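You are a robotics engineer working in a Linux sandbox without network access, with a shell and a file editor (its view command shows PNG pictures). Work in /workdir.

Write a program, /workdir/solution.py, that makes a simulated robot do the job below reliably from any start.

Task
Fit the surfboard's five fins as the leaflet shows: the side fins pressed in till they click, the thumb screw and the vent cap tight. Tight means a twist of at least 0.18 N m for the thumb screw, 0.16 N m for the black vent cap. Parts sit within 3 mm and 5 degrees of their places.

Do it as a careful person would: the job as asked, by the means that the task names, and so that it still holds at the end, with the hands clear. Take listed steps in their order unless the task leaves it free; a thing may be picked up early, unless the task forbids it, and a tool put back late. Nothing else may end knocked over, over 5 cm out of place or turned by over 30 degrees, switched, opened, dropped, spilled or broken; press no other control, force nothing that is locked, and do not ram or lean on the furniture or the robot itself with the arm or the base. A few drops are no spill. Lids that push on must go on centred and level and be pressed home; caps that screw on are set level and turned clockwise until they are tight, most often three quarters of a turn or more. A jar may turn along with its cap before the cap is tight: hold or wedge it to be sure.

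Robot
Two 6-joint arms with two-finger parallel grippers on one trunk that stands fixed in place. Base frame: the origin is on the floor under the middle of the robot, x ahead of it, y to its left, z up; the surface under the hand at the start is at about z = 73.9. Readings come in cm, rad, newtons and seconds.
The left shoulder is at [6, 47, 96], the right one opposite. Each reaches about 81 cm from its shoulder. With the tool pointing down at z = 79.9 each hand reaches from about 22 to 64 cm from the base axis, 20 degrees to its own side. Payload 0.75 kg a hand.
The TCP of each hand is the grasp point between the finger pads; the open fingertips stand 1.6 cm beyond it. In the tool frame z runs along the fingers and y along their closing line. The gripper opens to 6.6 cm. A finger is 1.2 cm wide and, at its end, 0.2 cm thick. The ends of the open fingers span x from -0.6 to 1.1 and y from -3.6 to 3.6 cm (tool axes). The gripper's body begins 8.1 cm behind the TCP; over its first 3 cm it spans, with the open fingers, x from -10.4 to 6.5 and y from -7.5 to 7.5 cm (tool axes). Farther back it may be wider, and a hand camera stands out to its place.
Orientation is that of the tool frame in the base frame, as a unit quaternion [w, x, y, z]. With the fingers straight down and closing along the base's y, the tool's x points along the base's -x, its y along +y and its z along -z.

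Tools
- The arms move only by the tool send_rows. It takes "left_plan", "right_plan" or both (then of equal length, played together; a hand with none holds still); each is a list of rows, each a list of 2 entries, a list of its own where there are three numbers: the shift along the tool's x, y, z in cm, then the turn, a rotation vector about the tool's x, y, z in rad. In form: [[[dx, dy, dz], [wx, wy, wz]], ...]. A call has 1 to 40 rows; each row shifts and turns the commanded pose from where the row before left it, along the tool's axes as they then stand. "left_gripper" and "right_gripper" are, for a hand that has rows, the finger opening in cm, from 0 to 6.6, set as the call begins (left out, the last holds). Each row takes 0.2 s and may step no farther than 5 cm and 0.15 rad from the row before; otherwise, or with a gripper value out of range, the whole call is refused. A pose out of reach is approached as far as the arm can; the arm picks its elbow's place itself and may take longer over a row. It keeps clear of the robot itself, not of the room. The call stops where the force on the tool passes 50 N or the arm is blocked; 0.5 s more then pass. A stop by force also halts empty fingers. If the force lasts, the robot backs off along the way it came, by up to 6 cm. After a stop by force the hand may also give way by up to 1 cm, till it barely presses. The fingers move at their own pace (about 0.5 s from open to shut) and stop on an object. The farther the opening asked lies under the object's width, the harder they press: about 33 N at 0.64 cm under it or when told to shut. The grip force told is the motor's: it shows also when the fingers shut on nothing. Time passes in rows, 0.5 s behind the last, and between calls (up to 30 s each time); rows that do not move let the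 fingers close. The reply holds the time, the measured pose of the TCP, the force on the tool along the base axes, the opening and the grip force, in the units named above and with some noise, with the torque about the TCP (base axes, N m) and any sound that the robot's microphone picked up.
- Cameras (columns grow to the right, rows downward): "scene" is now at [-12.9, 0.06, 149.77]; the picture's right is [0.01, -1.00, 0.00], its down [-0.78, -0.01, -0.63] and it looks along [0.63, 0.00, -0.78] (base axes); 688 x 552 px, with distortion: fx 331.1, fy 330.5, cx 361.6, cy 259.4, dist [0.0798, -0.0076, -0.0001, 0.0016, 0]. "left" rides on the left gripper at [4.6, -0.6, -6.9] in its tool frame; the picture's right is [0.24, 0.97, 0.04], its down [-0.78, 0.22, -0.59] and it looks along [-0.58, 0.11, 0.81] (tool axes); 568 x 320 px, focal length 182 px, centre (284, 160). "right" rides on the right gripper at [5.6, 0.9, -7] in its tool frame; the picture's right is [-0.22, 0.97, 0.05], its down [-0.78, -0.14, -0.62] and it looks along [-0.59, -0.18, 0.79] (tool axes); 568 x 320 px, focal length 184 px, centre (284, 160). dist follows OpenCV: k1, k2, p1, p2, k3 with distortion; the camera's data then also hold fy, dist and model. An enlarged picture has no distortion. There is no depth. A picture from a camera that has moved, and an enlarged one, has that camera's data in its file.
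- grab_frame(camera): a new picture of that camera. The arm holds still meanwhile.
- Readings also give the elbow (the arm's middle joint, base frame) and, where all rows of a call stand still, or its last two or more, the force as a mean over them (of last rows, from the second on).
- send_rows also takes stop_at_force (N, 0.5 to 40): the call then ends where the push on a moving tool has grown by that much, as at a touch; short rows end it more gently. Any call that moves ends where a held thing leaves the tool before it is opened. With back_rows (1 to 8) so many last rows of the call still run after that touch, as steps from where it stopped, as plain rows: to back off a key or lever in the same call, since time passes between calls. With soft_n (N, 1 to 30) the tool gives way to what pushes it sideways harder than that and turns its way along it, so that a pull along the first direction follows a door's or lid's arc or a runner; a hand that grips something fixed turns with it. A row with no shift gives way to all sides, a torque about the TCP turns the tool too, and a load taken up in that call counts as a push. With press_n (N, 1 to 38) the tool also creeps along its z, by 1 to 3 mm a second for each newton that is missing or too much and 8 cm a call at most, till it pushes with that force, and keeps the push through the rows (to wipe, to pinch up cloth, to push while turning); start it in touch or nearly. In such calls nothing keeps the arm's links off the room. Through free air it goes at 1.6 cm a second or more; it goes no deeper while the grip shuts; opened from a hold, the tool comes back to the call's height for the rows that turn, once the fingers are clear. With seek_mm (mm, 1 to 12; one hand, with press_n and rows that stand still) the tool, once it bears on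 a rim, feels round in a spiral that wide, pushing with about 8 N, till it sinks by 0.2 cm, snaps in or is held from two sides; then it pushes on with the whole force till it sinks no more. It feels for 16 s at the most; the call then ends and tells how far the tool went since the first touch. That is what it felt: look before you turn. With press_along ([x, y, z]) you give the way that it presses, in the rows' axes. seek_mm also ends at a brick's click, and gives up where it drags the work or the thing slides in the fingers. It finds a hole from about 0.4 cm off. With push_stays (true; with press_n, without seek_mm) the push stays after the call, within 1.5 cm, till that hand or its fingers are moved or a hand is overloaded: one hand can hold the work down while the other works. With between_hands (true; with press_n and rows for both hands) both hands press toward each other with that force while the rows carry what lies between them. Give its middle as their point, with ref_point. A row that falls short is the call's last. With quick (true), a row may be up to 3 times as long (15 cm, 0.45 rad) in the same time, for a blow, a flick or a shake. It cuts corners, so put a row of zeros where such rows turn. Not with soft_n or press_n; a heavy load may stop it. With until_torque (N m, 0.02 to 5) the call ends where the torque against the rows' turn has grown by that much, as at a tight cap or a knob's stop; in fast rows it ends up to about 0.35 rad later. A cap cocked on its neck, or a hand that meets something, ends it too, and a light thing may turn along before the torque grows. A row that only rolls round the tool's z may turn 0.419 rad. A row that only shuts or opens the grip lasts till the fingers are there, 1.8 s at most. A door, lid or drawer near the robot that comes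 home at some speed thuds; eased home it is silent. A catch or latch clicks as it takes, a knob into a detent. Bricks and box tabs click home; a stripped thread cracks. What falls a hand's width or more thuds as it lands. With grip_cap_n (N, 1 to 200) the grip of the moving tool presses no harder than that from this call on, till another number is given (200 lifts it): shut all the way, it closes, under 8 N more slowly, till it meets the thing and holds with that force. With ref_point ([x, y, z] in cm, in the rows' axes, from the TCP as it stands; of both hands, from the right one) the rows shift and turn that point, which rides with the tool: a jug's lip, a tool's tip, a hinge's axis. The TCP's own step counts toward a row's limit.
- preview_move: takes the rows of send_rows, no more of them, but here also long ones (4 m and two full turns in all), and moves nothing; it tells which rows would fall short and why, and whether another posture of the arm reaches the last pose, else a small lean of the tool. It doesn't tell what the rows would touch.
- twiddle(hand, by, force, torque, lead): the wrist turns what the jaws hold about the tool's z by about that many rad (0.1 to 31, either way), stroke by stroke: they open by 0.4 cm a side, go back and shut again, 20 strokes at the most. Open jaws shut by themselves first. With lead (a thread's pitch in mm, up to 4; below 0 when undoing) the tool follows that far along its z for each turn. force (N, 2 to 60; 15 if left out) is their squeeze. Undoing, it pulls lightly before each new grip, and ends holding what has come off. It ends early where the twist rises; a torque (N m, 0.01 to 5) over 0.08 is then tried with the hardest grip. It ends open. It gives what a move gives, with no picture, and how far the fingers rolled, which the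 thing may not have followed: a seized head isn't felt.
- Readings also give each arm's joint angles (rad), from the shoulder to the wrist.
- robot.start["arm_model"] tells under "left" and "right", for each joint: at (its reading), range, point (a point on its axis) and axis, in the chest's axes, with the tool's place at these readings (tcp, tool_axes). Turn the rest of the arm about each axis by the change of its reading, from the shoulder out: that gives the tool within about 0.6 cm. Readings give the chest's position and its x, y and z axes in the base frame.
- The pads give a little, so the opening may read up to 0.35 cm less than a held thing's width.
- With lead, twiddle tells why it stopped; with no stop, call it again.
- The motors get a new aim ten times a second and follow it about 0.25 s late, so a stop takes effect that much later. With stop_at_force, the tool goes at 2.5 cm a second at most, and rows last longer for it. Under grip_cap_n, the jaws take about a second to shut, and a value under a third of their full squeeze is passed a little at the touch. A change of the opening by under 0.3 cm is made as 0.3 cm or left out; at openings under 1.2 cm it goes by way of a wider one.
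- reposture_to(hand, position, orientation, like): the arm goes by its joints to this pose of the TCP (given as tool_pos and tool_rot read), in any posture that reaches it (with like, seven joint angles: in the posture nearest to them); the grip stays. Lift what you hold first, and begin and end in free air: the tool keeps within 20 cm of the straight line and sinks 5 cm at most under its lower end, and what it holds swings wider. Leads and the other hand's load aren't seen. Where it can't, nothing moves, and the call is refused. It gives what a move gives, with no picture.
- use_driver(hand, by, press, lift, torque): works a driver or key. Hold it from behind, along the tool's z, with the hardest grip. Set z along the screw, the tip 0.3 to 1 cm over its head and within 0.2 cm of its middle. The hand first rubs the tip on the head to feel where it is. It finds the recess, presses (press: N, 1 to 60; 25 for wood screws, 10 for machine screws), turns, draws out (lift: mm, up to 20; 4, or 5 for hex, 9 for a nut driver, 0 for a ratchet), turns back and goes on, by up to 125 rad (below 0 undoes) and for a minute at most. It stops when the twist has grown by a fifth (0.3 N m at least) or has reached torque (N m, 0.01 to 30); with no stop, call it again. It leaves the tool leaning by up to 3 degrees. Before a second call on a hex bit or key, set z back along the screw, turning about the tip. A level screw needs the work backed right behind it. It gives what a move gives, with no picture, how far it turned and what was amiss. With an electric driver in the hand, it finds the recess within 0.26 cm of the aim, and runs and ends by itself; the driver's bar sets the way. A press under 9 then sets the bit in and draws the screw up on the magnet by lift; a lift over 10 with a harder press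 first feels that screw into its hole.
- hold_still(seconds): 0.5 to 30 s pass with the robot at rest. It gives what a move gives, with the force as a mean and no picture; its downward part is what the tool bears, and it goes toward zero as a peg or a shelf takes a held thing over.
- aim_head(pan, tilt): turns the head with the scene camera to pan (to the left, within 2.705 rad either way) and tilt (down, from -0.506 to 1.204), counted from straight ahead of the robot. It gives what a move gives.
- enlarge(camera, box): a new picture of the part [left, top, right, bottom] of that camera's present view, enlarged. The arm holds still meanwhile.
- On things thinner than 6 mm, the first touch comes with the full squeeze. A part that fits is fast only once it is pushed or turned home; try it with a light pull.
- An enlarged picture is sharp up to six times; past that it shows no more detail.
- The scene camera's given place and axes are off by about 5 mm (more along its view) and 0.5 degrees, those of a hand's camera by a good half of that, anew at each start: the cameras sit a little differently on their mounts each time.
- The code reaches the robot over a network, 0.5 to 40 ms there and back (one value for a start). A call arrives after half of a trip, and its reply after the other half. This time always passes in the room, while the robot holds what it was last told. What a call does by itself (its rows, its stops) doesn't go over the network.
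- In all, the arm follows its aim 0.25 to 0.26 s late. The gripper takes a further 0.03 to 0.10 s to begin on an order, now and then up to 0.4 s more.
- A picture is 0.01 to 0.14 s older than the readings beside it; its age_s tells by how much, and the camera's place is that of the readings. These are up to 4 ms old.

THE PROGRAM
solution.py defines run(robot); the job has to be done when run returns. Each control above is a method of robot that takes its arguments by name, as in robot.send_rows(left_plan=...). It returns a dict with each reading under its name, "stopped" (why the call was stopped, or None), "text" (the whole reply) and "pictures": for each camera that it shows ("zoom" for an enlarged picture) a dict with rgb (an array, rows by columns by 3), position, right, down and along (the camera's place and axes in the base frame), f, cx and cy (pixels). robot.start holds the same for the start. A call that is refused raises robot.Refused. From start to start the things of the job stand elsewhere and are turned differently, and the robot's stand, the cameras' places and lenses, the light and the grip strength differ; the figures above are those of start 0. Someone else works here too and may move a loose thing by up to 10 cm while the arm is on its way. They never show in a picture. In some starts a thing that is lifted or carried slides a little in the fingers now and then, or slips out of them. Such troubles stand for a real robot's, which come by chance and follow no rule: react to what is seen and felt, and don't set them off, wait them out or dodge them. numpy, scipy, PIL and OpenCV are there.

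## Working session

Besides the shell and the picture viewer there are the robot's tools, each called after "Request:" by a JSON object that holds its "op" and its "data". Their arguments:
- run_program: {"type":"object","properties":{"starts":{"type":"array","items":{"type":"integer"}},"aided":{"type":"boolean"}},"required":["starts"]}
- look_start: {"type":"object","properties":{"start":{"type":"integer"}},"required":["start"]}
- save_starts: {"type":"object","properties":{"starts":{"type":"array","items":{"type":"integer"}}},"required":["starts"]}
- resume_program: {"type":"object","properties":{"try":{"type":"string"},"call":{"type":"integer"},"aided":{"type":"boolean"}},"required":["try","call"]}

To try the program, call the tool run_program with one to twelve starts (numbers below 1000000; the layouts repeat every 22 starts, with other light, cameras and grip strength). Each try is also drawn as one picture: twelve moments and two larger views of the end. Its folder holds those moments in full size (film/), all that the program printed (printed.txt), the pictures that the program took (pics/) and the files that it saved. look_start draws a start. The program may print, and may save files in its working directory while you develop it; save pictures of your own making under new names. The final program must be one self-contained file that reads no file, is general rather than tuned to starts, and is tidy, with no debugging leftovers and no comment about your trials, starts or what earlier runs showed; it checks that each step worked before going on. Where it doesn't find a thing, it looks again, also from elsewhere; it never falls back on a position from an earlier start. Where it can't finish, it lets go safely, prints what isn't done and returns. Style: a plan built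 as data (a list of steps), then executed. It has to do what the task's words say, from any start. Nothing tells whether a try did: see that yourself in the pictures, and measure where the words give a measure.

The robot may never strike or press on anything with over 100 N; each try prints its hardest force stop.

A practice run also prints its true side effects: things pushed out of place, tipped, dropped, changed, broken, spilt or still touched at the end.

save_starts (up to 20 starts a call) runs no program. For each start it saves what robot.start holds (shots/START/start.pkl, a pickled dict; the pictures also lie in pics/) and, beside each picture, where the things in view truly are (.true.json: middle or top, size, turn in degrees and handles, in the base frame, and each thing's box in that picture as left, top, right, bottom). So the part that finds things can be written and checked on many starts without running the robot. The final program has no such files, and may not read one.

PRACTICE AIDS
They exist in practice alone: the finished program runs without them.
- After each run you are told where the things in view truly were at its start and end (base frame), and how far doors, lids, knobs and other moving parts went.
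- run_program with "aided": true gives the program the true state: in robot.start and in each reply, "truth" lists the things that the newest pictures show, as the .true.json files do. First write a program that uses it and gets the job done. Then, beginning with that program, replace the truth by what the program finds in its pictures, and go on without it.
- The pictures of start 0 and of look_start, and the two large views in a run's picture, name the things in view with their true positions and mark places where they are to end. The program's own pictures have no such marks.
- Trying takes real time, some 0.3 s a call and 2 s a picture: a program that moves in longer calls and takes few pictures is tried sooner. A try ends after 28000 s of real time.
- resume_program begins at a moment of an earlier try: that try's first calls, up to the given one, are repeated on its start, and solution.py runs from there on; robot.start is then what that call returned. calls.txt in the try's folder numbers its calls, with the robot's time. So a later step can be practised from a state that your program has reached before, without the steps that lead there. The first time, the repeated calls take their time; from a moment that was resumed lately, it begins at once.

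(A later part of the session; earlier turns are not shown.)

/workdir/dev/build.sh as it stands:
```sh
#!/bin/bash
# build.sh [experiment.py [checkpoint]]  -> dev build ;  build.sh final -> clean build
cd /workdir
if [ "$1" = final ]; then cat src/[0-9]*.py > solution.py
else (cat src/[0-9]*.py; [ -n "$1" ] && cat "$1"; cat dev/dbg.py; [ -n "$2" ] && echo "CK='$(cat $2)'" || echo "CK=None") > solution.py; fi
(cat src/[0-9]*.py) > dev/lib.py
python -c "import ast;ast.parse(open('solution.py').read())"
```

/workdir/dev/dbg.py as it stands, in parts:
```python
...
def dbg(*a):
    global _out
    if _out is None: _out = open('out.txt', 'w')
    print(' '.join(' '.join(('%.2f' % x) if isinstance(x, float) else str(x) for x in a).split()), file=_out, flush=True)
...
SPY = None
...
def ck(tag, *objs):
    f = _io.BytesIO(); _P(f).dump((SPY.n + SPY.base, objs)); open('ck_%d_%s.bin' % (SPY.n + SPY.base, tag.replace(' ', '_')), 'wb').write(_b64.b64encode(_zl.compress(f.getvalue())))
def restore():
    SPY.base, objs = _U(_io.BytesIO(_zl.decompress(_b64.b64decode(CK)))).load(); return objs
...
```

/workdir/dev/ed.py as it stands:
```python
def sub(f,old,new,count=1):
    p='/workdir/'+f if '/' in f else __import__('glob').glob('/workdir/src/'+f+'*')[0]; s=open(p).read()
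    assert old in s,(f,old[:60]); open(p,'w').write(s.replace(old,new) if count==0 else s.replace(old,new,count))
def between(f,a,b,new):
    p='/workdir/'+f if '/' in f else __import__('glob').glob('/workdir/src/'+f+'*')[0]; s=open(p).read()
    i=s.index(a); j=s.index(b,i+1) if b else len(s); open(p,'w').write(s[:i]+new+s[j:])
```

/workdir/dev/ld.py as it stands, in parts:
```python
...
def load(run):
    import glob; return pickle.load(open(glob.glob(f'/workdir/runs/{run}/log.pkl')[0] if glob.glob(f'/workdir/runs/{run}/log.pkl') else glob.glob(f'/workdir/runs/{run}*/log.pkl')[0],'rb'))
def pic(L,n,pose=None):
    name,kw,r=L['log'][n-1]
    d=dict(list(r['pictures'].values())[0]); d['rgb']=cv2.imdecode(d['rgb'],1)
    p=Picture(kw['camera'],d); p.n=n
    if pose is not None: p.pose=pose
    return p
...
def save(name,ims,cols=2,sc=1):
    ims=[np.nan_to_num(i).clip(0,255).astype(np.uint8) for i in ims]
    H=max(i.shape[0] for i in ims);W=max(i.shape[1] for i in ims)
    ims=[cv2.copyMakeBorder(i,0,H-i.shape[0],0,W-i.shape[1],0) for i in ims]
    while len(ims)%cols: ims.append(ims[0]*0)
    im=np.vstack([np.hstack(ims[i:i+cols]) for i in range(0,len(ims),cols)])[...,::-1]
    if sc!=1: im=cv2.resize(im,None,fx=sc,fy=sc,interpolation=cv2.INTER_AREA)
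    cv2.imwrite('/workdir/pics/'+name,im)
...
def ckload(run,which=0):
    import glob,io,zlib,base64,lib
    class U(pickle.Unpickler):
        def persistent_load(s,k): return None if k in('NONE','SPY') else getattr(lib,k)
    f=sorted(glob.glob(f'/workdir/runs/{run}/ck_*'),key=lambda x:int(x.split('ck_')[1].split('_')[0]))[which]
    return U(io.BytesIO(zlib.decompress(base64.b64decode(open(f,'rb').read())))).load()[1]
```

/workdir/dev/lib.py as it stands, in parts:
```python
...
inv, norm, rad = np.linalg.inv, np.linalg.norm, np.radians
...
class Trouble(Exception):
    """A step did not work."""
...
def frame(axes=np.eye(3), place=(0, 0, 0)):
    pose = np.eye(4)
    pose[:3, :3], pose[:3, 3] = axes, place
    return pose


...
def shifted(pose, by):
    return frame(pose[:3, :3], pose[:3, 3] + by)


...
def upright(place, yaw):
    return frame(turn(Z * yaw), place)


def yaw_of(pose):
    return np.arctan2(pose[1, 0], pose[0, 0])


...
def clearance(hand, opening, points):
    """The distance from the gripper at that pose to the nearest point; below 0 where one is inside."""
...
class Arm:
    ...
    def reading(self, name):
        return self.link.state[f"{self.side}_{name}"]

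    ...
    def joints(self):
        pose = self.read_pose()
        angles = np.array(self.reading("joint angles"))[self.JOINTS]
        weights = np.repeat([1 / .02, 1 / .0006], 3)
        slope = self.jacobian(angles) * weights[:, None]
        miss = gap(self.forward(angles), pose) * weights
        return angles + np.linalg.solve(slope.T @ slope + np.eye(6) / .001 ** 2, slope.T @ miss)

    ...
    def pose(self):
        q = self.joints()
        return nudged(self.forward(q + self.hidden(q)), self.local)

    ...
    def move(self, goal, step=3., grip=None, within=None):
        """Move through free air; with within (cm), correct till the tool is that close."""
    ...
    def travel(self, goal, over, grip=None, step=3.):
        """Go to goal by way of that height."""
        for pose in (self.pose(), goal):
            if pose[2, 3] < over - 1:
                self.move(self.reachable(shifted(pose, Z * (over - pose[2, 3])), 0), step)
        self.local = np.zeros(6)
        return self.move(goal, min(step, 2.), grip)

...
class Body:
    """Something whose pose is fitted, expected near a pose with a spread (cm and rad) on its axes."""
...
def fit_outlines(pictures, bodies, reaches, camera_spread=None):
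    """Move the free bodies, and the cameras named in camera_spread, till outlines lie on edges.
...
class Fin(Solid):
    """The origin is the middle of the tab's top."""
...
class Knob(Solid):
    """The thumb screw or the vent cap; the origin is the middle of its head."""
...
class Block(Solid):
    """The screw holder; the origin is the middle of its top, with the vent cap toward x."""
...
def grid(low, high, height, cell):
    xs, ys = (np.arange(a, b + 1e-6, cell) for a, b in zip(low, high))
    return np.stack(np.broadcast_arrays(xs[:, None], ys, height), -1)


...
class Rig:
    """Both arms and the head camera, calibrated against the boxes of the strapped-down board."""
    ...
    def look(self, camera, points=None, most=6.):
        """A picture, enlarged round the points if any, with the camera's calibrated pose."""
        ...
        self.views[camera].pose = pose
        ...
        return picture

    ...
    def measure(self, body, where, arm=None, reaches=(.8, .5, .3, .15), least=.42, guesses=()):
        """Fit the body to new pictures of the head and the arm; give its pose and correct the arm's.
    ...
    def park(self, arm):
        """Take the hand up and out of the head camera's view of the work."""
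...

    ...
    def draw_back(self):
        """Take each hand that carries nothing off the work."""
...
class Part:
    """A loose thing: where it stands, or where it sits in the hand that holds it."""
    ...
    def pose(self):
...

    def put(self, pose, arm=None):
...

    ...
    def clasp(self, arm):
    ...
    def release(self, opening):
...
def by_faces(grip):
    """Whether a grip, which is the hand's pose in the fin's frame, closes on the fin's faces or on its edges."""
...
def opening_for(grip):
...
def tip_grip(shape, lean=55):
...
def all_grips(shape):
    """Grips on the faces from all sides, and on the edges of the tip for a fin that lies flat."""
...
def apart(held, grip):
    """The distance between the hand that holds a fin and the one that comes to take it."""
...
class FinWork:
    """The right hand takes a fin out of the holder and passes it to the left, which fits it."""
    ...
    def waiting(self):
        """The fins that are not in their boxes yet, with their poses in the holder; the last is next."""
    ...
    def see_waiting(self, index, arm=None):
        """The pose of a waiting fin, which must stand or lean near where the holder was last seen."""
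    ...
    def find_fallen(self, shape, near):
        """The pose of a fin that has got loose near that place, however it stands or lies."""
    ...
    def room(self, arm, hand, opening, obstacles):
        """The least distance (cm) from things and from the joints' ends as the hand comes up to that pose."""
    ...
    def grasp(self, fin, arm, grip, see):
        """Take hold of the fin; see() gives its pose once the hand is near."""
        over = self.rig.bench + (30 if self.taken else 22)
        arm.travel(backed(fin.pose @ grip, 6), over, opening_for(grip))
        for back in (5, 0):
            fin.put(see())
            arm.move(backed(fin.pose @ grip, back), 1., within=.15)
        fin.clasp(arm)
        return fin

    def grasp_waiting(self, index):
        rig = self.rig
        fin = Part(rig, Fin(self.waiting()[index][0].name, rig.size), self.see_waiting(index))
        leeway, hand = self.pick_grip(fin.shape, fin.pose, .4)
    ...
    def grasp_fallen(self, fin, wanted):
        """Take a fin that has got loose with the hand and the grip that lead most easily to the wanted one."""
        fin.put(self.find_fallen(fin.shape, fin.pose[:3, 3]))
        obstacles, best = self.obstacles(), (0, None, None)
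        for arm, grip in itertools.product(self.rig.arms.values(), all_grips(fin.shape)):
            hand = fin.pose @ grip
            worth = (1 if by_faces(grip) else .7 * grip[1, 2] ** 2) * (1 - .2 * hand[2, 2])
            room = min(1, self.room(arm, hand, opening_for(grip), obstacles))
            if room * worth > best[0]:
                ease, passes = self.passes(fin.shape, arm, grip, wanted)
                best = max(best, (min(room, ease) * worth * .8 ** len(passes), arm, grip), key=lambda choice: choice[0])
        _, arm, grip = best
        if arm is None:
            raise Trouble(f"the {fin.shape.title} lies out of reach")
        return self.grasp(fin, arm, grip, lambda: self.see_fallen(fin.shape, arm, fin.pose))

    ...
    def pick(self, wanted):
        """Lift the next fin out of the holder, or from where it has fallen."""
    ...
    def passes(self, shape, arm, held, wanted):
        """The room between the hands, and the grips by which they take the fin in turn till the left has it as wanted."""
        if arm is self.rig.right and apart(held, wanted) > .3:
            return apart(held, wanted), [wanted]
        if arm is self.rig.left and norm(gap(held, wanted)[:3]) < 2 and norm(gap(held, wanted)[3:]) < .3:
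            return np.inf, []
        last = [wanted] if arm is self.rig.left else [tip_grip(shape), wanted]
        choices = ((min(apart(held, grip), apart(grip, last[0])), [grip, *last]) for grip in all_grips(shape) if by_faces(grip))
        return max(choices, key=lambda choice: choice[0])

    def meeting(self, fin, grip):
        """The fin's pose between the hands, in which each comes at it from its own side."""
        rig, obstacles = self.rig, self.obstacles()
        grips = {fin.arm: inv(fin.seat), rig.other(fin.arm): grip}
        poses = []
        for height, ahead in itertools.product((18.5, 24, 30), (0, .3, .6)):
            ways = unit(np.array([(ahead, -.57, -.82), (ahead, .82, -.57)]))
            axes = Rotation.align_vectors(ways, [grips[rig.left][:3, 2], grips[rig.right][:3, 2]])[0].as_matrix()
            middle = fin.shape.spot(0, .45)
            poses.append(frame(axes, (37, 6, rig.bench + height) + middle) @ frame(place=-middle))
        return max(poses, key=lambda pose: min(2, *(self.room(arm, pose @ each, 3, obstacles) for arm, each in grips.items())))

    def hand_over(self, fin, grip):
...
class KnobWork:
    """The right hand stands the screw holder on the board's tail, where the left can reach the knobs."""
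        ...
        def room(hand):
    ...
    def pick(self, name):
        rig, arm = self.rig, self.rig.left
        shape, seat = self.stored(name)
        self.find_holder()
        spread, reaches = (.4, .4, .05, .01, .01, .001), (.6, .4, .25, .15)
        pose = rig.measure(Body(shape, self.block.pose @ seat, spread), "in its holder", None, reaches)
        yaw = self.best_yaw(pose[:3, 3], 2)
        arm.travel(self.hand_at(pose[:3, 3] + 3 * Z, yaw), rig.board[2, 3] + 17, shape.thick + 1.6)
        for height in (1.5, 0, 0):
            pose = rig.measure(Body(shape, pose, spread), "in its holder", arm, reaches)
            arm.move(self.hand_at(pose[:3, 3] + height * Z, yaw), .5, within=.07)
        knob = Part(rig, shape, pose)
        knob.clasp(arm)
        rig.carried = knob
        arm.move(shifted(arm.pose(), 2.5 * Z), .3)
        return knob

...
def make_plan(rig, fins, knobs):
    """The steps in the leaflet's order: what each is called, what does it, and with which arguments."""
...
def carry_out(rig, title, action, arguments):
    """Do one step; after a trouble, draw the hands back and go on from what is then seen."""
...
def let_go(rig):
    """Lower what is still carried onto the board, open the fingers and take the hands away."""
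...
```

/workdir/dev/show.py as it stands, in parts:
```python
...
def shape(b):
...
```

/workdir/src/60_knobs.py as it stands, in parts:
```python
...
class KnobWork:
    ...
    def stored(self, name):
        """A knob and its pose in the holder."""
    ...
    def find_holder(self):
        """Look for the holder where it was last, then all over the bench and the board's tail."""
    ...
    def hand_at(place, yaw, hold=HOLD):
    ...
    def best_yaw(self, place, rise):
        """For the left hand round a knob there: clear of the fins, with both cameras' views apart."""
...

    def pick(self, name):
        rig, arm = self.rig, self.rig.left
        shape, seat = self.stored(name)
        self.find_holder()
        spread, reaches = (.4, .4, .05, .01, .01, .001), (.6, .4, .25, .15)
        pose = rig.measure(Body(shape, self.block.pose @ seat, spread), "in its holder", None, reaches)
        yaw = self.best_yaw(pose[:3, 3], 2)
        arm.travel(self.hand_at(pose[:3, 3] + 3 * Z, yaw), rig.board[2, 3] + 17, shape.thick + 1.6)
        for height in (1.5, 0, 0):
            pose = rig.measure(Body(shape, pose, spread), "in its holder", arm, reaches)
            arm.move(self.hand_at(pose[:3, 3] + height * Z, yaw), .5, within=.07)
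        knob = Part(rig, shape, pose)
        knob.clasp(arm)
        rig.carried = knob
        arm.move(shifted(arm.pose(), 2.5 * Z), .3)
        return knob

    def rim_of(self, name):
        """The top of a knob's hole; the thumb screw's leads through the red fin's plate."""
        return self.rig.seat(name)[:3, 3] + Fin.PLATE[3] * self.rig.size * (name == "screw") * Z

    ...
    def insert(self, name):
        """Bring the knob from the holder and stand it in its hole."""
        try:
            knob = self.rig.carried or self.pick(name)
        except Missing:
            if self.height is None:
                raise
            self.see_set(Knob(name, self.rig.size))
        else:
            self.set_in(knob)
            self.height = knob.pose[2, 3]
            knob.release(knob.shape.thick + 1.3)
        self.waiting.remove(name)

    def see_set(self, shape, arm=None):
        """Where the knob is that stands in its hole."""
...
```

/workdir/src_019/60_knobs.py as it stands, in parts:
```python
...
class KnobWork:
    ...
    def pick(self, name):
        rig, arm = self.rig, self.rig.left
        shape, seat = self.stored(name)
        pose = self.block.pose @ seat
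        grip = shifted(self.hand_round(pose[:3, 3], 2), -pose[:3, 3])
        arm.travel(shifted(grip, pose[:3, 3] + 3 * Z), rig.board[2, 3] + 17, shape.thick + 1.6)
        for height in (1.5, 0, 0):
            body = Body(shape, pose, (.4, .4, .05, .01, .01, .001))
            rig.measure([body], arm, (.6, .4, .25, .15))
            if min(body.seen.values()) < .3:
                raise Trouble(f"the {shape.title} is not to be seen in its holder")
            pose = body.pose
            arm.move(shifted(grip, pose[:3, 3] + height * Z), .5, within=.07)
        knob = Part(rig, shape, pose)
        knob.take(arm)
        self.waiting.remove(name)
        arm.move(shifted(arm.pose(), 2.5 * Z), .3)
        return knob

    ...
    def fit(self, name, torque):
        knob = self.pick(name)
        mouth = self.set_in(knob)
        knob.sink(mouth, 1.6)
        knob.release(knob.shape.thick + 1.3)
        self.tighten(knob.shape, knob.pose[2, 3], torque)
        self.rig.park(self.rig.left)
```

View /workdir/pics/a.png

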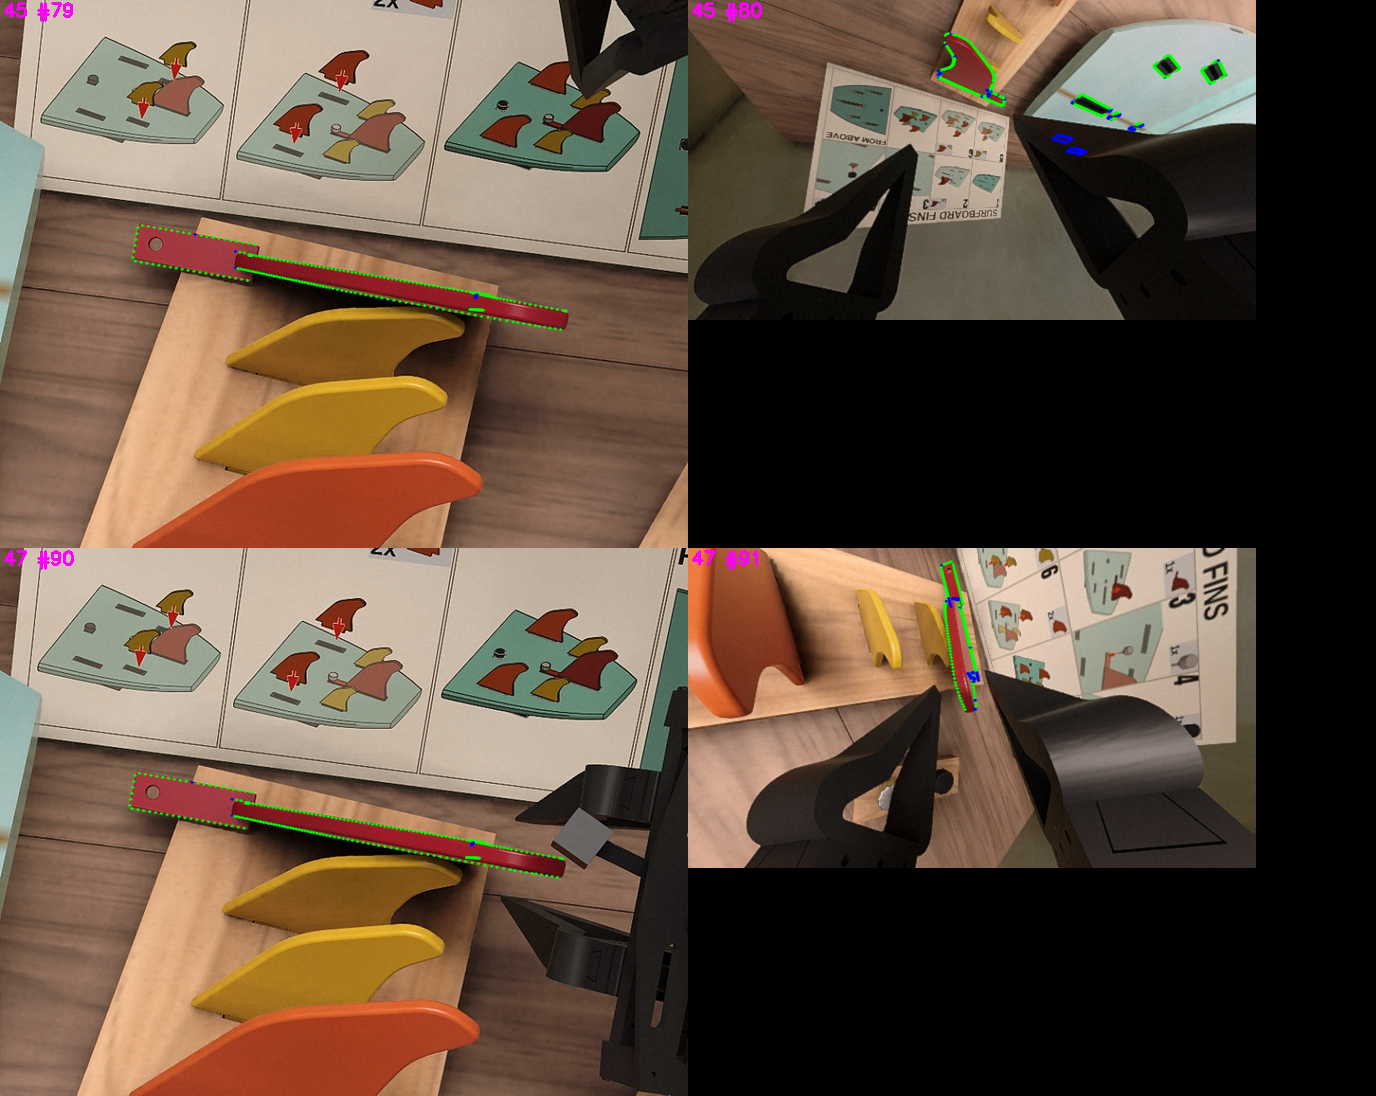

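```bash
cd /workdir/dev && python - <<'E'
from ed import *
sub('50',"""        fin.clasp(arm)
        return fin
""","""        fin.clasp(arm)
        if by_faces(grip) and arm.reading("width") > fin.shape.thick + .3:
            fin.release(opening_for(grip))
            raise Trouble(f"something else is caught with the {fin.shape.title}")
        return fin
""")
sub('50',"""        fin.put(self.find_fallen(fin.shape, fin.pose[:3, 3]))
""","""        if len(self.waiting()) > 1:
            with contextlib.suppress(Missing):
                self.see_waiting(0)
        fin.put(self.find_fallen(fin.shape, fin.pose[:3, 3]))
""")
sub('50',"""            room = min(1, self.room(arm, hand, opening_for(grip), obstacles))
""","""            room = min(1, self.room(arm, hand, opening_for(grip), obstacles), clearance(hand, 1.4, obstacles) - .3)
""")
E
cat e9.py; cat > e10.py <<'E'

def run(robot):
    r=Rig(robot); w=FinWork(r); k=KnobWork(r,w)
    plan=make_plan(r,w,k)
    for s in plan[:6]: carry_out(r,*s)
    rng=np.random.default_rng(int(abs(robot.start['left_tool_pos'][0]*1000+robot.start['right_contact_force'][0]*77)))
    for name in ('screw','vent'):
        knob=k.pick(name); h=rng.uniform(0,8); r.left.move(shifted(r.left.pose(),h*Z+np.r_[rng.normal(0,.3,2),0]),1.); knob.release(knob.shape.thick+.6); r.draw_back()
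        r.look('scene',np.array([knob.pose[:3,3]+d for d in ((15,15,-5),(-15,-15,-15))])); print(name,'%.1f'%h,'board z %.1f'%r.board[2,3])
        k.loose=getattr(k,'loose',{}); k.loose[name]=knob
    ck('dropped',r,w,k,6)
E
cd .. && dev/build.sh dev/e10.py
```

```text
def _wrap(cls,name,after):
    f=getattr(cls,name)
    def g(s,*a,**k):
        v=f(s,*a,**k); after(s,v,*a,**k); return v
    setattr(cls,name,g)
_wrap(Part,'bear',lambda s,v,mouth,force,deeper,aside=(0,0): dbg('#%d'%SPY.n,'f',force,np.array(aside) if any(aside) else '',g6(gap(mouth,s.pose)),'F',np.round(s.arm.reading('contact_force')).astype(int)))
_wrap(Part,'sink',lambda s,v,mouth,*a: dbg('sink',s.shape.name,v,s.depth(mouth)))
_wrap(Part,'clasp',lambda s,v,arm: dbg('take #%d'%SPY.n,s.shape.name,arm.side,p6(s.seat),arm.reading('width')))
def _stroke(s,knob,hold,torque,felt,f=KnobWork.stroke):
    n,p,q=len(felt),knob.pose[:3,3],knob.arm.joints()[5]; f(s,knob,hold,torque,felt); dbg('stroke',q-knob.arm.joints()[5],carry(inv(knob.arm.pose()),p),'h',s.height-s.rig.board[2,3],*[round(100*x) for x in felt[n:]])
KnobWork.stroke=_stroke
def _sih(s,viewer,*a,f=Part.see_in_hand):
    b=s.seat; n=len(_fits); f(s,viewer,*a); dbg('held #%d'%SPY.n,s.shape.name,'slid',g6(gap(frame(place=Z),s.seat@inv(b)@frame(place=Z))),'local',viewer and viewer.local[:3],len(_fits)-n,*[np.array(list(x['bodies'][0][6].values())) for x in (_fits[n],max(_fits[n:],key=lambda x:sum(x['bodies'][0][6].values())))])
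Part.see_in_hand=_sih
_wrap(KnobWork,'plan_move',lambda s,v,*a: dbg('plan',v[0],p6(v[1]),carry(inv(s.rig.board),v[2][:3,3])))
_wrap(FinWork,'set_in',lambda s,v,fin,box: dbg('in',box,'tilt',np.degrees(tilt_of(v))))
_wrap(FinWork,'way_out',lambda s,v,*a: dbg('drawn',norm(gap(v[0],v[1])[:3])))
_wrap(FinWork,'misfit',lambda s,v,shape,box: dbg('final',box,v is not None and g6(v),s.clicked))
_pt=FinWork.press_on_top
def _press(s,*a):
    b=Arm.bear
    def bb(arm,goals,force,point): b(arm,goals,force,point); dbg('top',force,(arm.pose()@frame(place=(.3,0,1.65)))[:3,3]-point,arm.reading('contact_force'))
    Arm.bear=bb
    try: _pt(s,*a)
    finally: Arm.bear=b
FinWork.press_on_top=_press
def _gr(s,fin,arm,grip,see,f=FinWork.grasp):
    if s.taken:
        h=fin.pose@grip; T=min((t for t in SPY.truth if fin.shape.name in t['name']),key=lambda t:norm(t['centre']-carry(fin.pose,fin.shape.spot(.1,.4))),default=None) if SPY.truth else None; p=fin.shape.points
        dbg('FALLEN',p6(fin.pose),T and (carry(fin.pose,(p.min(0)+p.max(0))/2)-T['centre']),arm.side,'F' if by_faces(grip) else 'E',np.degrees(np.arccos(-h[2,2])),s.room(arm,h,opening_for(grip),s.obstacles()))
    return f(s,fin,arm,grip,see)
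FinWork.grasp=_gr
MODE=[None]
def _pick(s,wanted,f=FinWork.pick):
    if MODE[0]!='lift': return f(s,wanted)
    MODE[0]=None; s.find_holder(); s.draw_near(); fin=s.grasp_waiting(-1); arm=fin.arm; s.rig.carried=s.taken=fin
    risen,drawn,high=map(fin.hand_for,s.way_out(fin.shape,fin.pose)); arm.move(risen,.4,within=.3); arm.move(drawn,1.); arm.move(shifted(drawn,RNG.uniform(3,8)*Z),2.)
    arm.grip(2.); arm.grip(0); raise Trouble('DROP lift')
def _setin(s,fin,box,f=FinWork.set_in):
    if MODE[0]!='descent': return f(s,fin,box)
    MODE[0]=None; arm=fin.arm; hand=fin.hand_for(s.mouth(fin,box)); arm.travel(shifted(hand,RNG.uniform(2,5)*Z+RNG.uniform(-1,1)*X),hand[2,3]+15*s.rig.size)
    arm.grip(2.); arm.grip(0); raise Trouble('DROP descent')
FinWork.pick=_pick; FinWork.set_in=_setin
def run(robot):
    global RNG
    r=Rig(robot); w=FinWork(r); r.find_board(); r.calibrate('left'); r.calibrate('right')
    RNG=np.random.default_rng(int(abs(robot.start['left_tool_pos'][0])*1e4))
    for box in ("centre","far rear", "near rear", "far front", "near front"):
        MODE[0]=RNG.choice(['lift','descent',None],p=(0,1,0))
        for action,args in ((w.insert,(box,)),(w.press_home,(box,box!='centre'))):
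            def act(*a):
                try: action(*a)
                except Trouble as t: dbg('TROUBLE #%d'%SPY.n,t,[f.name for f in _tb.extract_tb(t.__traceback__)][1:]); raise
            dbg('STEP #%d'%SPY.n,box,action.__name__)
            if not carry_out(r,box,act,args): let_go(r); print('GAVE UP',box); dbg('GAVE UP'); w.fitted[box]=w.waiting()[-1][0]; w.taken=None; break
    dbg('DONE'); print('DONE')
```

Request:
{"op": "run_program", "data": {"starts": [1,3,4,7,10,12,14,18], "aided": true}}

```text
start 1: the program ran to its end; ended at 319 s after 241 calls; force stops 0; side effects: none; picture: runs/045_start1/film.png
truly, at the start (base frame, cm): red centre fin middle [54.8, -4.9, 81.4], turned -89.0 degrees; orange fin middle [31.9, -7.3, 80.4], turned -89.0 degrees; orange fin middle [37.5, -7.2, 80.4], turned -89.0 degrees; yellow fin middle [43.1, -6.8, 79.2], turned -89.0 degrees; yellow fin middle [48.8, -6.7, 79.2], turned -89.0 degrees; thumb screw middle [48.5, -23.2, 75.9], turned -1.0 degrees; black vent cap middle [53.1, -20.0, 75.9], turned 69.0 degrees; fin holder middle [43.1, -5.9, 74.7], turned -89.0 degrees; screw holder middle [50.8, -21.6, 74.6], turned -55.0 degrees
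truly, at the end (base frame, cm): red centre fin middle [49.1, 21.1, 87.4], turned -88.0 degrees; orange fin middle [31.9, -7.3, 80.4], turned -89.0 degrees; orange fin middle [37.5, -7.2, 80.4], turned -89.0 degrees; yellow fin middle [43.1, -6.8, 79.2], turned -89.0 degrees; yellow fin middle [48.8, -6.7, 79.2], turned -89.0 degrees; thumb screw middle [41.8, 9.0, 85.7], turned 56.0 degrees; black vent cap middle [41.9, 15.1, 84.3], turned 128.0 degrees
screw 2.2 board z 82.0
vent 4.9 board z 82.0

start 3: the program ran to its end; ended at 332 s after 254 calls; force stops 0; side effects: fin vent on the floor; picture: runs/045_start3/film.png
truly, at the start (base frame, cm): red centre fin middle [59.4, -8.5, 82.2], turned -94.0 degrees; orange fin middle [34.5, -8.8, 81.2], turned -94.0 degrees; orange fin middle [40.6, -9.2, 81.2], turned -94.0 degrees; yellow fin middle [46.6, -9.4, 79.8], turned -94.0 degrees; yellow fin middle [52.7, -9.8, 79.8], turned -94.0 degrees; thumb screw middle [32.6, -23.1, 76.3], turned -63.0 degrees; black vent cap middle [38.5, -24.4, 76.3], turned -124.0 degrees; screw holder middle [35.6, -23.7, 74.9], turned -102.0 degrees; fin holder middle [46.7, -8.4, 75.0], turned -94.0 degrees
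truly, at the end (base frame, cm): red centre fin middle [52.7, 16.1, 88.7], turned -93.0 degrees; orange fin middle [34.5, -8.8, 81.2], turned -94.0 degrees; orange fin middle [40.6, -9.2, 81.2], turned -94.0 degrees; yellow fin middle [46.6, -9.4, 79.8], turned -94.0 degrees; yellow fin middle [52.7, -9.8, 79.8], turned -94.0 degrees; thumb screw middle [50.9, 7.5, 84.1], turned 9.0 degrees; black vent cap middle [2.9, 66.4, 1.1], turned -26.0 degrees
screw 4.4 board z 82.8
vent 5.5 board z 82.8

start 4: the program ran to its end; ended at 366 s after 270 calls; force stops 0; side effects: fin holder was pushed out of place; picture: runs/045_start4/film.png
truly, at the start (base frame, cm): red centre fin middle [59.9, -1.1, 81.7], turned -70.0 degrees; orange fin middle [37.1, -11.6, 80.7], turned -70.0 degrees; orange fin middle [42.9, -9.5, 80.7], turned -70.0 degrees; yellow fin middle [48.5, -7.2, 79.3], turned -70.0 degrees; yellow fin middle [54.3, -5.1, 79.3], turned -70.0 degrees; thumb screw middle [42.1, -28.6, 75.7], turned -75.0 degrees; black vent cap middle [48.1, -29.6, 75.7], turned 87.0 degrees; fin holder middle [48.2, -6.2, 74.4], turned -70.0 degrees; screw holder middle [45.1, -29.1, 74.3], turned -100.0 degrees
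truly, at the end (base frame, cm): red centre fin middle [50.7, 16.2, 88.2], turned -92.0 degrees; orange fin middle [28.2, -14.9, 80.7], turned -71.0 degrees; orange fin middle [34.1, -12.6, 80.7], turned -71.0 degrees; yellow fin middle [39.8, -10.3, 79.3], turned -71.0 degrees; yellow fin middle [45.5, -8.3, 79.3], turned -71.0 degrees; thumb screw middle [41.6, 4.2, 86.3], turned 21.0 degrees; black vent cap middle [42.1, 6.3, 86.0], turned -177.0 degrees
screw 1.5 board z 82.4
vent 3.6 board z 82.4

start 7: the program ran to its end; ended at 324 s after 243 calls; force stops 0; side effects: fin screw was dropped, not set down; picture: runs/045_start7/film.png
truly, at the start (base frame, cm): red centre fin middle [60.4, -10.7, 82.7], turned -106.0 degrees; orange fin middle [36.2, -6.1, 81.6], turned -106.0 degrees; orange fin middle [42.0, -7.7, 81.6], turned -106.0 degrees; yellow fin middle [47.8, -9.0, 80.3], turned -106.0 degrees; yellow fin middle [53.6, -10.7, 80.3], turned -106.0 degrees; thumb screw middle [47.2, -23.7, 76.8], turned 169.0 degrees; black vent cap middle [53.1, -24.8, 76.8], turned 167.0 degrees; screw holder middle [50.2, -24.3, 75.4], turned -101.0 degrees; fin holder middle [48.1, -8.1, 75.5], turned -106.0 degrees
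truly, at the end (base frame, cm): red centre fin middle [51.3, 16.0, 89.1], turned -90.0 degrees; orange fin middle [36.2, -6.1, 81.6], turned -106.0 degrees; orange fin middle [42.0, -7.7, 81.6], turned -106.0 degrees; yellow fin middle [47.8, -9.1, 80.3], turned -106.0 degrees; yellow fin middle [53.6, -10.7, 80.3], turned -106.0 degrees; thumb screw middle [43.2, 4.1, 85.8], turned -93.0 degrees; black vent cap middle [27.5, -0.2, 75.5], turned 19.0 degrees
screw 5.1 board z 83.5
vent 4.1 board z 83.5

start 10: the program ran to its end; ended at 399 s after 299 calls; force stops 0; side effects: none; picture: runs/045_start10/film.png
truly, at the start (base frame, cm): red centre fin middle [60.9, -4.4, 82.4], turned -86.0 degrees; orange fin middle [35.7, -8.2, 81.3], turned -86.0 degrees; orange fin middle [41.9, -7.8, 81.3], turned -86.0 degrees; yellow fin middle [48.1, -7.1, 79.9], turned -86.0 degrees; yellow fin middle [54.3, -6.7, 79.9], turned -86.0 degrees; thumb screw middle [45.0, -27.1, 76.3], turned 153.0 degrees; black vent cap middle [50.5, -30.0, 76.3], turned 155.0 degrees; screw holder middle [47.8, -28.5, 74.9], turned -119.0 degrees; fin holder middle [48.0, -6.0, 75.0], turned -86.0 degrees
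truly, at the end (base frame, cm): red centre fin middle [52.4, 18.3, 89.0], turned -89.0 degrees; orange fin middle [31.7, -10.7, 81.3], turned -88.0 degrees; orange fin middle [38.1, -10.5, 81.3], turned -88.0 degrees; yellow fin middle [44.3, -10.0, 79.9], turned -88.0 degrees; yellow fin middle [50.5, -9.8, 79.9], turned -88.0 degrees; thumb screw middle [45.0, 6.2, 87.1], turned -88.0 degrees; black vent cap middle [50.2, 27.9, 84.4], turned 27.0 degrees
bring the screw holder within reach: something has slipped out of the right hand
screw 1.8 board z 83.4
vent 7.3 board z 83.4

start 12: the program ran to its end; ended at 360 s after 271 calls; force stops 0; side effects: fin vent was dropped, not set down; picture: runs/045_start12/film.png
truly, at the start (base frame, cm): red centre fin middle [52.4, -1.6, 81.1], turned -85.0 degrees; orange fin middle [29.3, -5.5, 80.1], turned -85.0 degrees; orange fin middle [35.0, -5.1, 80.1], turned -85.0 degrees; yellow fin middle [40.7, -4.3, 78.9], turned -85.0 degrees; yellow fin middle [46.3, -3.9, 78.9], turned -85.0 degrees; thumb screw middle [45.7, -16.1, 75.6], turned 103.0 degrees; black vent cap middle [51.3, -17.2, 75.6], turned 171.0 degrees; fin holder middle [40.6, -3.4, 74.3], turned -85.0 degrees; screw holder middle [48.5, -16.6, 74.2], turned -101.0 degrees
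truly, at the end (base frame, cm): red centre fin middle [47.5, 27.6, 87.2], turned -86.0 degrees; orange fin middle [29.3, -5.5, 80.1], turned -86.0 degrees; orange fin middle [35.0, -5.1, 80.1], turned -86.0 degrees; yellow fin middle [40.7, -4.3, 78.9], turned -86.0 degrees; yellow fin middle [46.3, -3.9, 78.9], turned -86.0 degrees; thumb screw middle [33.2, 14.3, 74.0], turned -131.0 degrees; black vent cap middle [40.9, 20.6, 85.5], turned 62.0 degrees; screw holder middle [40.9, 17.6, 82.8], turned 4.0 degrees
screw 6.2 board z 81.9
vent 7.0 board z 81.9

start 14: the program ran to its end; ended at 360 s after 280 calls; force stops 0; side effects: fin vent was dropped, not set down; picture: runs/045_start14/film.png
truly, at the start (base frame, cm): red centre fin middle [57.8, 0.0, 83.2], turned -74.0 degrees; orange fin middle [35.5, -8.6, 82.2], turned -74.0 degrees; orange fin middle [41.1, -7.0, 82.2], turned -74.0 degrees; yellow fin middle [46.6, -5.1, 80.9], turned -74.0 degrees; yellow fin middle [52.3, -3.5, 80.9], turned -74.0 degrees; thumb screw middle [42.4, -24.3, 77.5], turned 21.0 degrees; black vent cap middle [48.1, -25.7, 77.5], turned -1.0 degrees; fin holder middle [46.4, -4.2, 76.2], turned -74.0 degrees; screw holder middle [45.3, -25.0, 76.1], turned -104.0 degrees
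truly, at the end (base frame, cm): red centre fin middle [50.3, 16.8, 89.4], turned -90.0 degrees; orange fin middle [30.6, -10.2, 82.2], turned -76.0 degrees; orange fin middle [36.4, -8.7, 82.2], turned -76.0 degrees; yellow fin middle [42.0, -6.9, 80.9], turned -76.0 degrees; yellow fin middle [47.7, -5.5, 80.9], turned -76.0 degrees; thumb screw middle [42.3, -1.3, 79.0], turned -134.0 degrees; black vent cap middle [42.7, 9.7, 86.3], turned 105.0 degrees
screw 2.0 board z 84.3
vent 3.7 board z 84.3

start 18: the program ran to its end; ended at 408 s after 296 calls; force stops 0; side effects: none; picture: runs/045_start18/film.png
truly, at the start (base frame, cm): red centre fin middle [57.8, 0.1, 82.5], turned -84.0 degrees; orange fin middle [32.1, -5.1, 81.4], turned -84.0 degrees; orange fin middle [38.4, -4.4, 81.4], turned -84.0 degrees; yellow fin middle [44.8, -3.4, 80.0], turned -84.0 degrees; yellow fin middle [51.1, -2.6, 80.0], turned -84.0 degrees; thumb screw middle [34.8, -21.0, 76.3], turned 161.0 degrees; black vent cap middle [40.3, -17.7, 76.3], turned 62.0 degrees; screw holder middle [37.5, -19.4, 74.8], turned -59.0 degrees; fin holder middle [44.6, -2.3, 74.9], turned -84.0 degrees
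truly, at the end (base frame, cm): red centre fin middle [48.6, 22.5, 89.3], turned -83.0 degrees; orange fin middle [29.3, -5.8, 81.4], turned -84.0 degrees; orange fin middle [36.8, -4.9, 81.4], turned -84.0 degrees; yellow fin middle [43.1, -3.9, 80.0], turned -84.0 degrees; yellow fin middle [49.5, -3.2, 80.0], turned -84.0 degrees; thumb screw middle [45.7, 12.3, 84.8], turned -58.0 degrees; black vent cap middle [39.3, 19.6, 85.9], turned 128.0 degrees; screw holder middle [39.6, 16.4, 84.4], turned 6.0 degrees
bring the screw holder within reach: something has slipped out of the right hand
screw 0.5 board z 83.0
vent 0.2 board z 83.0
```

```bash
cd /workdir/dev && cat > u7.py <<'E'
from ld import *
ims=[]
for s in (1,3,4,7,10,12,14,18):
    L=load('045_start%d'%s); n=len(L['log']); p=pic(L,n); ims.append(p.rgb)
    print(s,[(t['name'][-5:],t.get('tilt')) for t in L['log'][-1][2]['truth'] if 'thumb' in t['name'] or 'vent' in t['name']])
save('a.png',ims,4,.55)
E
python u7.py
```

```text
1 [('screw', 0), ('t cap', 0)]
3 [('screw', 93), ('t cap', 93)]
4 [('screw', 0), ('t cap', 180)]
7 [('screw', 0), ('t cap', 180)]
10 [('screw', 0), ('t cap', 93)]
12 [('screw', 62), ('t cap', 124)]
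14 [('screw', 180), ('t cap', 0)]
18 [('screw', 180), ('t cap', 0)]
```

View /workdir/pics/a.png

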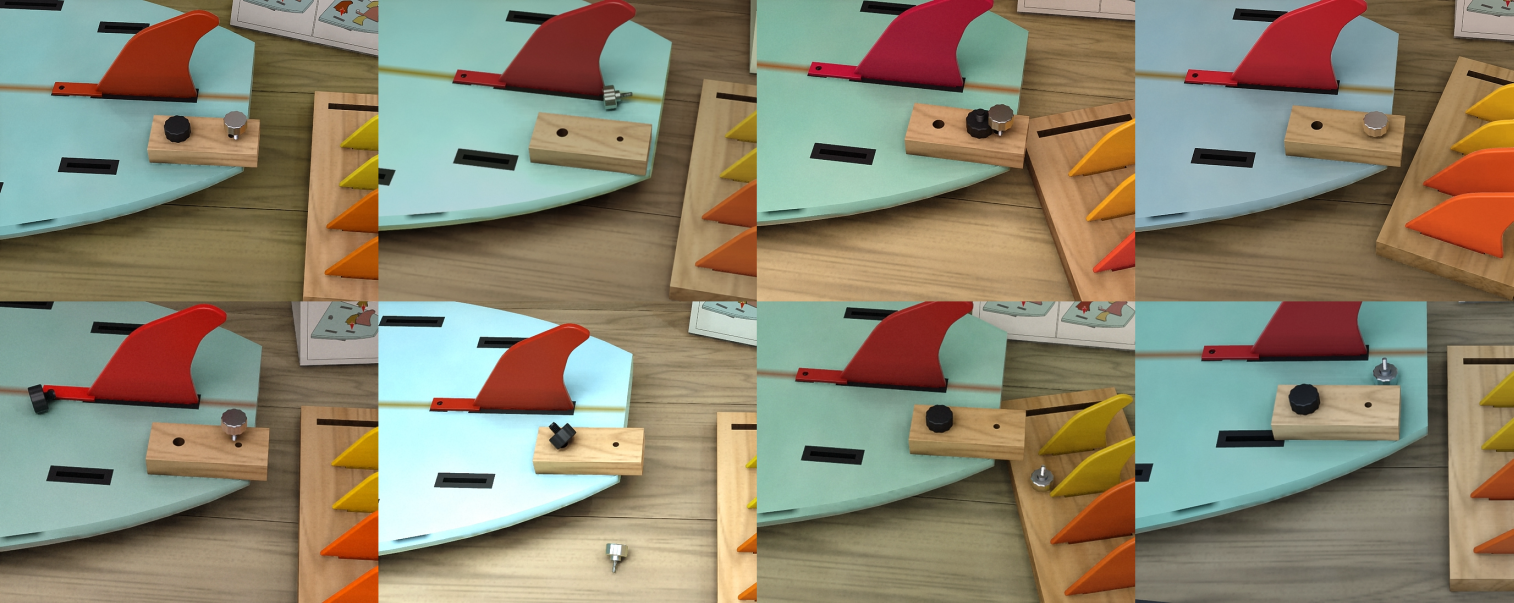

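```bash
cd /workdir/dev && python - <<'E'
from ed import *
sub('60',"""        pose = rig.measure(Body(shape, self.block.pose @ seat, spread), "in its holder", None, reaches)
""","""        pose = self.block.pose @ seat
        on_top = [shifted(pose, by) for by in grid((-1.2, -1.2), (1.2, 1.2), shape.depth - shape.stored, .6).reshape(-1, 3)]
        pose = rig.measure(Body(shape, pose, spread), "in its holder", None, reaches, guesses=on_top)
""")
E
cat > u8.py <<'E'
from ld import *
import glob,re,sys
def test(run,p,block,name,size):
    shape=Knob(name,size); seat=frame(place=size*Block.SEATS[name]*X+shape.stored*Z); pose=block@seat
    G=[pose]+[shifted(pose, by) for by in grid((-1.2, -1.2), (1.2, 1.2), shape.depth - shape.stored, .6).reshape(-1, 3)]
    R=[]
    for g in G:
        b=Body(shape,g,(.4,.4,.05,.01,.01,.001)); fit_outlines([p],[b],(.6,.4,.25,.15)); R.append((b.seen['scene'],(b.pose-pose)[:3,3]))
    m=max(R[1:],key=lambda r:r[0]); print(run,name,'%.2f'%R[0][0],R[0][1][:2].round(1),'| %.2f'%m[0],m[1][:2].round(1))
for s in (1,3,4,7,10,12,14,18):
    L=load('045_start%d'%s); r,w,k,_=ckload('045_start%d'%s,-1); p=pic(L,len(L['log']),r.head)
    for name in ('screw','vent'): test(s,p,k.block.pose,name,r.size)
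for d in sorted(glob.glob('../runs/044_*'))[:6]:
    L=load(d[8:]); 
    for name in ('screw','vent'):
        i,f=next((i,f) for i,f in enumerate(L['fits']) if f['bodies'][0][1]==name); B=L['fits'][i-1]['bodies'][0][4]
        test(d[8:],pic(L,f['pics'][0][0],f['pics'][0][2]),upright(B[:3,3],yaw_of(B)),name,f['bodies'][0][2])
E
cd .. && dev/build.sh dev/e5.py && cd dev && python u8.py
```

```text
1 screw 0.28 [-0.  0.] | 0.92 [-0.3 -0.6]
1 vent 1.00 [ 0.  -0.2] | 1.00 [-0.8 -0.4]
3 screw 0.28 [-0.3  0.5] | 0.35 [-1.5  0.4]
3 vent 0.11 [ 0.6 -0.1] | 0.17 [ 1.9 -1.2]
4 screw 0.64 [-0.1 -0.3] | 0.92 [-0.4 -0.3]
4 vent 0.11 [0.7 0.1] | 0.17 [ 1.7 -0.6]
7 screw 0.91 [-0.  -0.1] | 0.94 [-1.2 -0.1]
7 vent 0.11 [0.6 0.1] | 0.17 [ 1.5 -1.2]
10 screw 0.34 [0.2 0.3] | 0.89 [0.7 0.6]
10 vent 0.11 [ 0.7 -0.1] | 0.17 [1.6 0. ]
12 screw 0.37 [-0.2  0.2] | 0.48 [0.9 0. ]
12 vent 0.53 [0.5 0. ] | 0.61 [-0.3 -0.2]
14 screw 0.22 [-0.3 -0.1] | 0.52 [1.3 0.9]
14 vent 1.00 [-0.2 -0. ] | 1.00 [-1.1 -0.2]
18 screw 0.28 [-0.2  0. ] | 0.43 [ 1.2 -1.5]
18 vent 1.00 [-0. -0.] | 1.00 [-1.  -0.4]
044_start109 screw 0.96 [-0.1 -0.1] | 0.94 [-1.2 -0.3]
044_start109 vent 1.00 [-0.1 -0. ] | 1.00 [-1.  -0.3]
044_start110 screw 0.80 [0.1 0.1] | 0.85 [-1.  -0.2]
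044_start110 vent 1.00 [-0.  -0.1] | 1.00 [-0.9 -0.4]
044_start111 screw 0.94 [ 0. -0.] | 0.94 [-1.1 -0.2]
044_start111 vent 1.00 [ 0. -0.] | 1.00 [-0.9 -0.3]
044_start112 screw 0.91 [-0.1 -0. ] | 0.94 [-1.2 -0.2]
044_start112 vent 1.00 [-0.1 -0. ] | 1.00 [-1.  -0.3]
044_start113 screw 0.93 [ 0. -0.] | 0.89 [-1.2 -0.1]
044_start113 vent 1.00 [-0.1 -0. ] | 1.00 [-1.  -0.3]
044_start114 screw 0.93 [-0. -0.] | 0.93 [-1.2 -0.1]
044_start114 vent 1.00 [-0. -0.] | 1.00 [-1.  -0.2]
```

```bash
cd /workdir/dev && cat > q8.py <<'E'
import glob,re,sys,pickle,numpy as np,collections
V=collections.defaultdict(list)
for d in sorted(sum((glob.glob('/workdir/runs/%s_start*'%a) for a in sys.argv[1:]),[])):
    F=pickle.load(open(d+'/log.pkl','rb'))['fits']; seen=set()
    for f in F:
        b=f['bodies'][0]
        if f['n'] in seen or b[5] is None: continue
        seen.add(f['n']); V[b[1],len(f['pics']),tuple(b[5][[0,2]].tolist())].append(max(b[6].values()))
for k in sorted(V): print(k,len(V[k]),np.sort(V[k])[:4].round(2),np.median(V[k]).round(2))
E
python q8.py 042 043 044
```

```text
('', 1, (2.0, 4.0)) 36 [0.97 0.98 0.98 0.98] 0.99
('orange', 1, (0.5, 0.5)) 219 [0.43 0.48 0.51 0.51] 0.84
('orange', 2, (0.2, 0.2)) 219 [0.59 0.6  0.6  0.6 ] 0.84
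('orange', 2, (0.5, 0.5)) 140 [0.69 0.69 0.7  0.7 ] 0.8
('orange!', 1, (0.1, 0.5)) 92 [0.72 0.75 0.82 0.83] 0.85
('orange!', 1, (0.6, 0.15)) 420 [0.34 0.35 0.58 0.6 ] 0.78
('orange!', 2, (0.6, 0.15)) 164 [0.38 0.43 0.67 0.67] 0.8
('red', 1, (0.5, 0.5)) 108 [0.5  0.52 0.52 0.53] 0.83
('red', 2, (0.2, 0.2)) 108 [0.54 0.54 0.54 0.55] 0.83
('red', 2, (0.3, 0.3)) 2 [0.71 0.73] 0.72
('red', 2, (0.5, 0.5)) 72 [0.6  0.7  0.72 0.72] 0.78
('red', 2, (1.0, 1.0)) 1 [0.76] 0.76
('red!', 1, (0.1, 0.5)) 37 [0.03 0.8  0.85 0.85] 0.88
('red!', 1, (0.6, 0.15)) 72 [0.31 0.57 0.57 0.58] 0.72
('red!', 2, (0.6, 0.15)) 72 [0.58 0.58 0.62 0.62] 0.74
('screw', 1, (0.4, 0.05)) 38 [0.83 0.85 0.85 0.85] 0.92
('screw', 2, (0.03, 0.3)) 342 [0.74 0.76 0.76 0.76] 0.85
('screw', 2, (0.2, 0.2)) 36 [0.5  0.52 0.52 0.54] 0.6
('screw', 2, (0.4, 0.05)) 114 [0.76 0.78 0.81 0.81] 0.89
('screw holder', 1, (0.5, 0.05)) 225 [0.25 0.7  0.75 0.77] 0.94
('screw holder', 2, (0.15, 0.05)) 156 [0.4  0.4  0.44 0.45] 0.8
('screw holder', 2, (0.5, 0.3)) 71 [0.33 0.47 0.49 0.5 ] 0.6
('vent', 1, (0.4, 0.05)) 36 [0.97 1.   1.   1.  ] 1.0
('vent', 2, (0.03, 0.3)) 148 [0.56 0.58 0.61 0.61] 0.75
('vent', 2, (0.2, 0.2)) 36 [0.44 0.5  0.5  0.53] 0.57
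('vent', 2, (0.4, 0.05)) 108 [0.92 0.94 0.94 0.97] 1.0
('yellow', 1, (0.5, 0.5)) 210 [0.53 0.53 0.53 0.53] 0.84
('yellow', 2, (0.2, 0.2)) 210 [0.53 0.53 0.53 0.53] 0.84
('yellow', 2, (0.5, 0.5)) 140 [0.64 0.65 0.65 0.65] 0.79
('yellow!', 1, (0.1, 0.5)) 83 [0.75 0.75 0.76 0.78] 0.85
('yellow!', 1, (0.6, 0.15)) 144 [0.16 0.17 0.18 0.18] 0.74
('yellow!', 2, (0.6, 0.15)) 140 [0.65 0.65 0.65 0.66] 0.77
```

```bash
cd /workdir/dev && python - <<'E'
from ed import *
s=open('../src/60_knobs.py').read()
a=s.index("    def pick(self, name):"); b=s.index("    def rim_of(")
s=s[:a]+'''    def see_stored(self, knob, arm=None):
        """Correct the pose of a knob that stands in the holder or, having slipped, on it beside its hole."""
        shape, seat = self.stored(knob.shape.name)
        shifts = grid((-1.2, -1.2), (1.2, 1.2), shape.depth - shape.stored, .6).reshape(-1, 3)
        beside = [shifted(self.block.pose @ seat, by) for by in shifts]
        body = Body(shape, knob.pose, (.4, .4, .05, .01, .01, .001))
        knob.put(self.rig.measure(body, "in its holder", arm, (.6, .4, .25, .15), .65, beside))

    def pick(self, name):
        rig, arm = self.rig, self.rig.left
        shape, seat = self.stored(name)
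        self.find_holder()
        knob = Part(rig, shape, self.block.pose @ seat)
        with contextlib.suppress(Missing):
            self.see_stored(knob)
        yaw = self.best_yaw(knob.pose[:3, 3], 2)
        arm.travel(self.hand_at(knob.pose[:3, 3] + 3 * Z, yaw), rig.board[2, 3] + 17, shape.thick + 1.6)
        for height in (1.5, 0, 0):
            self.see_stored(knob, arm)
            arm.move(self.hand_at(knob.pose[:3, 3] + height * Z, yaw), .5, within=.07)
        knob.clasp(arm)
        rig.carried = knob
        arm.move(shifted(arm.pose(), 2.5 * Z), .3)
        return knob

'''+s[b:]
open('../src/60_knobs.py','w').write(s)
sub('60',"""                raise
            self.see_set(""","""                raise
            self.rig.park(self.rig.left)
            self.see_set(""")
sub('60','''"""Bring the knob from the holder and stand it in its hole."""''','''"""Bring the knob from the holder and stand it in its hole, unless it has already slipped into that."""''')
sub('50',"""        choices = ((min(apart(held, grip), apart(grip, last[0])), [grip, *last]) for grip in all_grips(shape) if by_faces(grip))
""","""        choices = ((min(apart(held, grip), apart(grip, last[0])), [grip, *last])
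                   for grip in all_grips(shape) if by_faces(grip))
""")
sub('50',"""        return max(poses, key=lambda pose: min(2, *(self.room(arm, pose @ each, 3, obstacles) for arm, each in grips.items())))
""","""        return max(poses, key=lambda pose: min(2, *(self.room(arm, pose @ grips[arm], 3, obstacles) for arm in grips)))
""")
e=open('e5.py').read()
open('e11.py','w').write(e[:e.index('def run(robot)')]+'''
def steps(r,plan):
    for title,action,args in plan:
        def act(*a):
            try: action(*a)
            except Trouble as t: dbg('TROUBLE #%d'%SPY.n,t,[f.name for f in _tb.extract_tb(t.__traceback__)][1:]); raise
        dbg('STEP #%d'%SPY.n,title)
        if not carry_out(r,title,act,args): let_go(r); print('GAVE UP',title); return dbg('GAVE UP')
    dbg('DONE'); print('DONE')
def run(robot):
    r,w,k,first=restore(); r.fitted=w.fitted; r.link.state.update(robot.start)
    for a in r.arms.values(): a.command=a.joints()
    s=Fin('red',r.size); w.taken=Part(r,s,r.right.pose()@inv(tip_grip(s))); r.draw_back(); w.find_holder()
    steps(r,make_plan(r,w,k)[3:5])
''')
E
cd .. && dev/build.sh dev/e11.py runs/044_start118/ck_48_*
```

```text
(no output)
```

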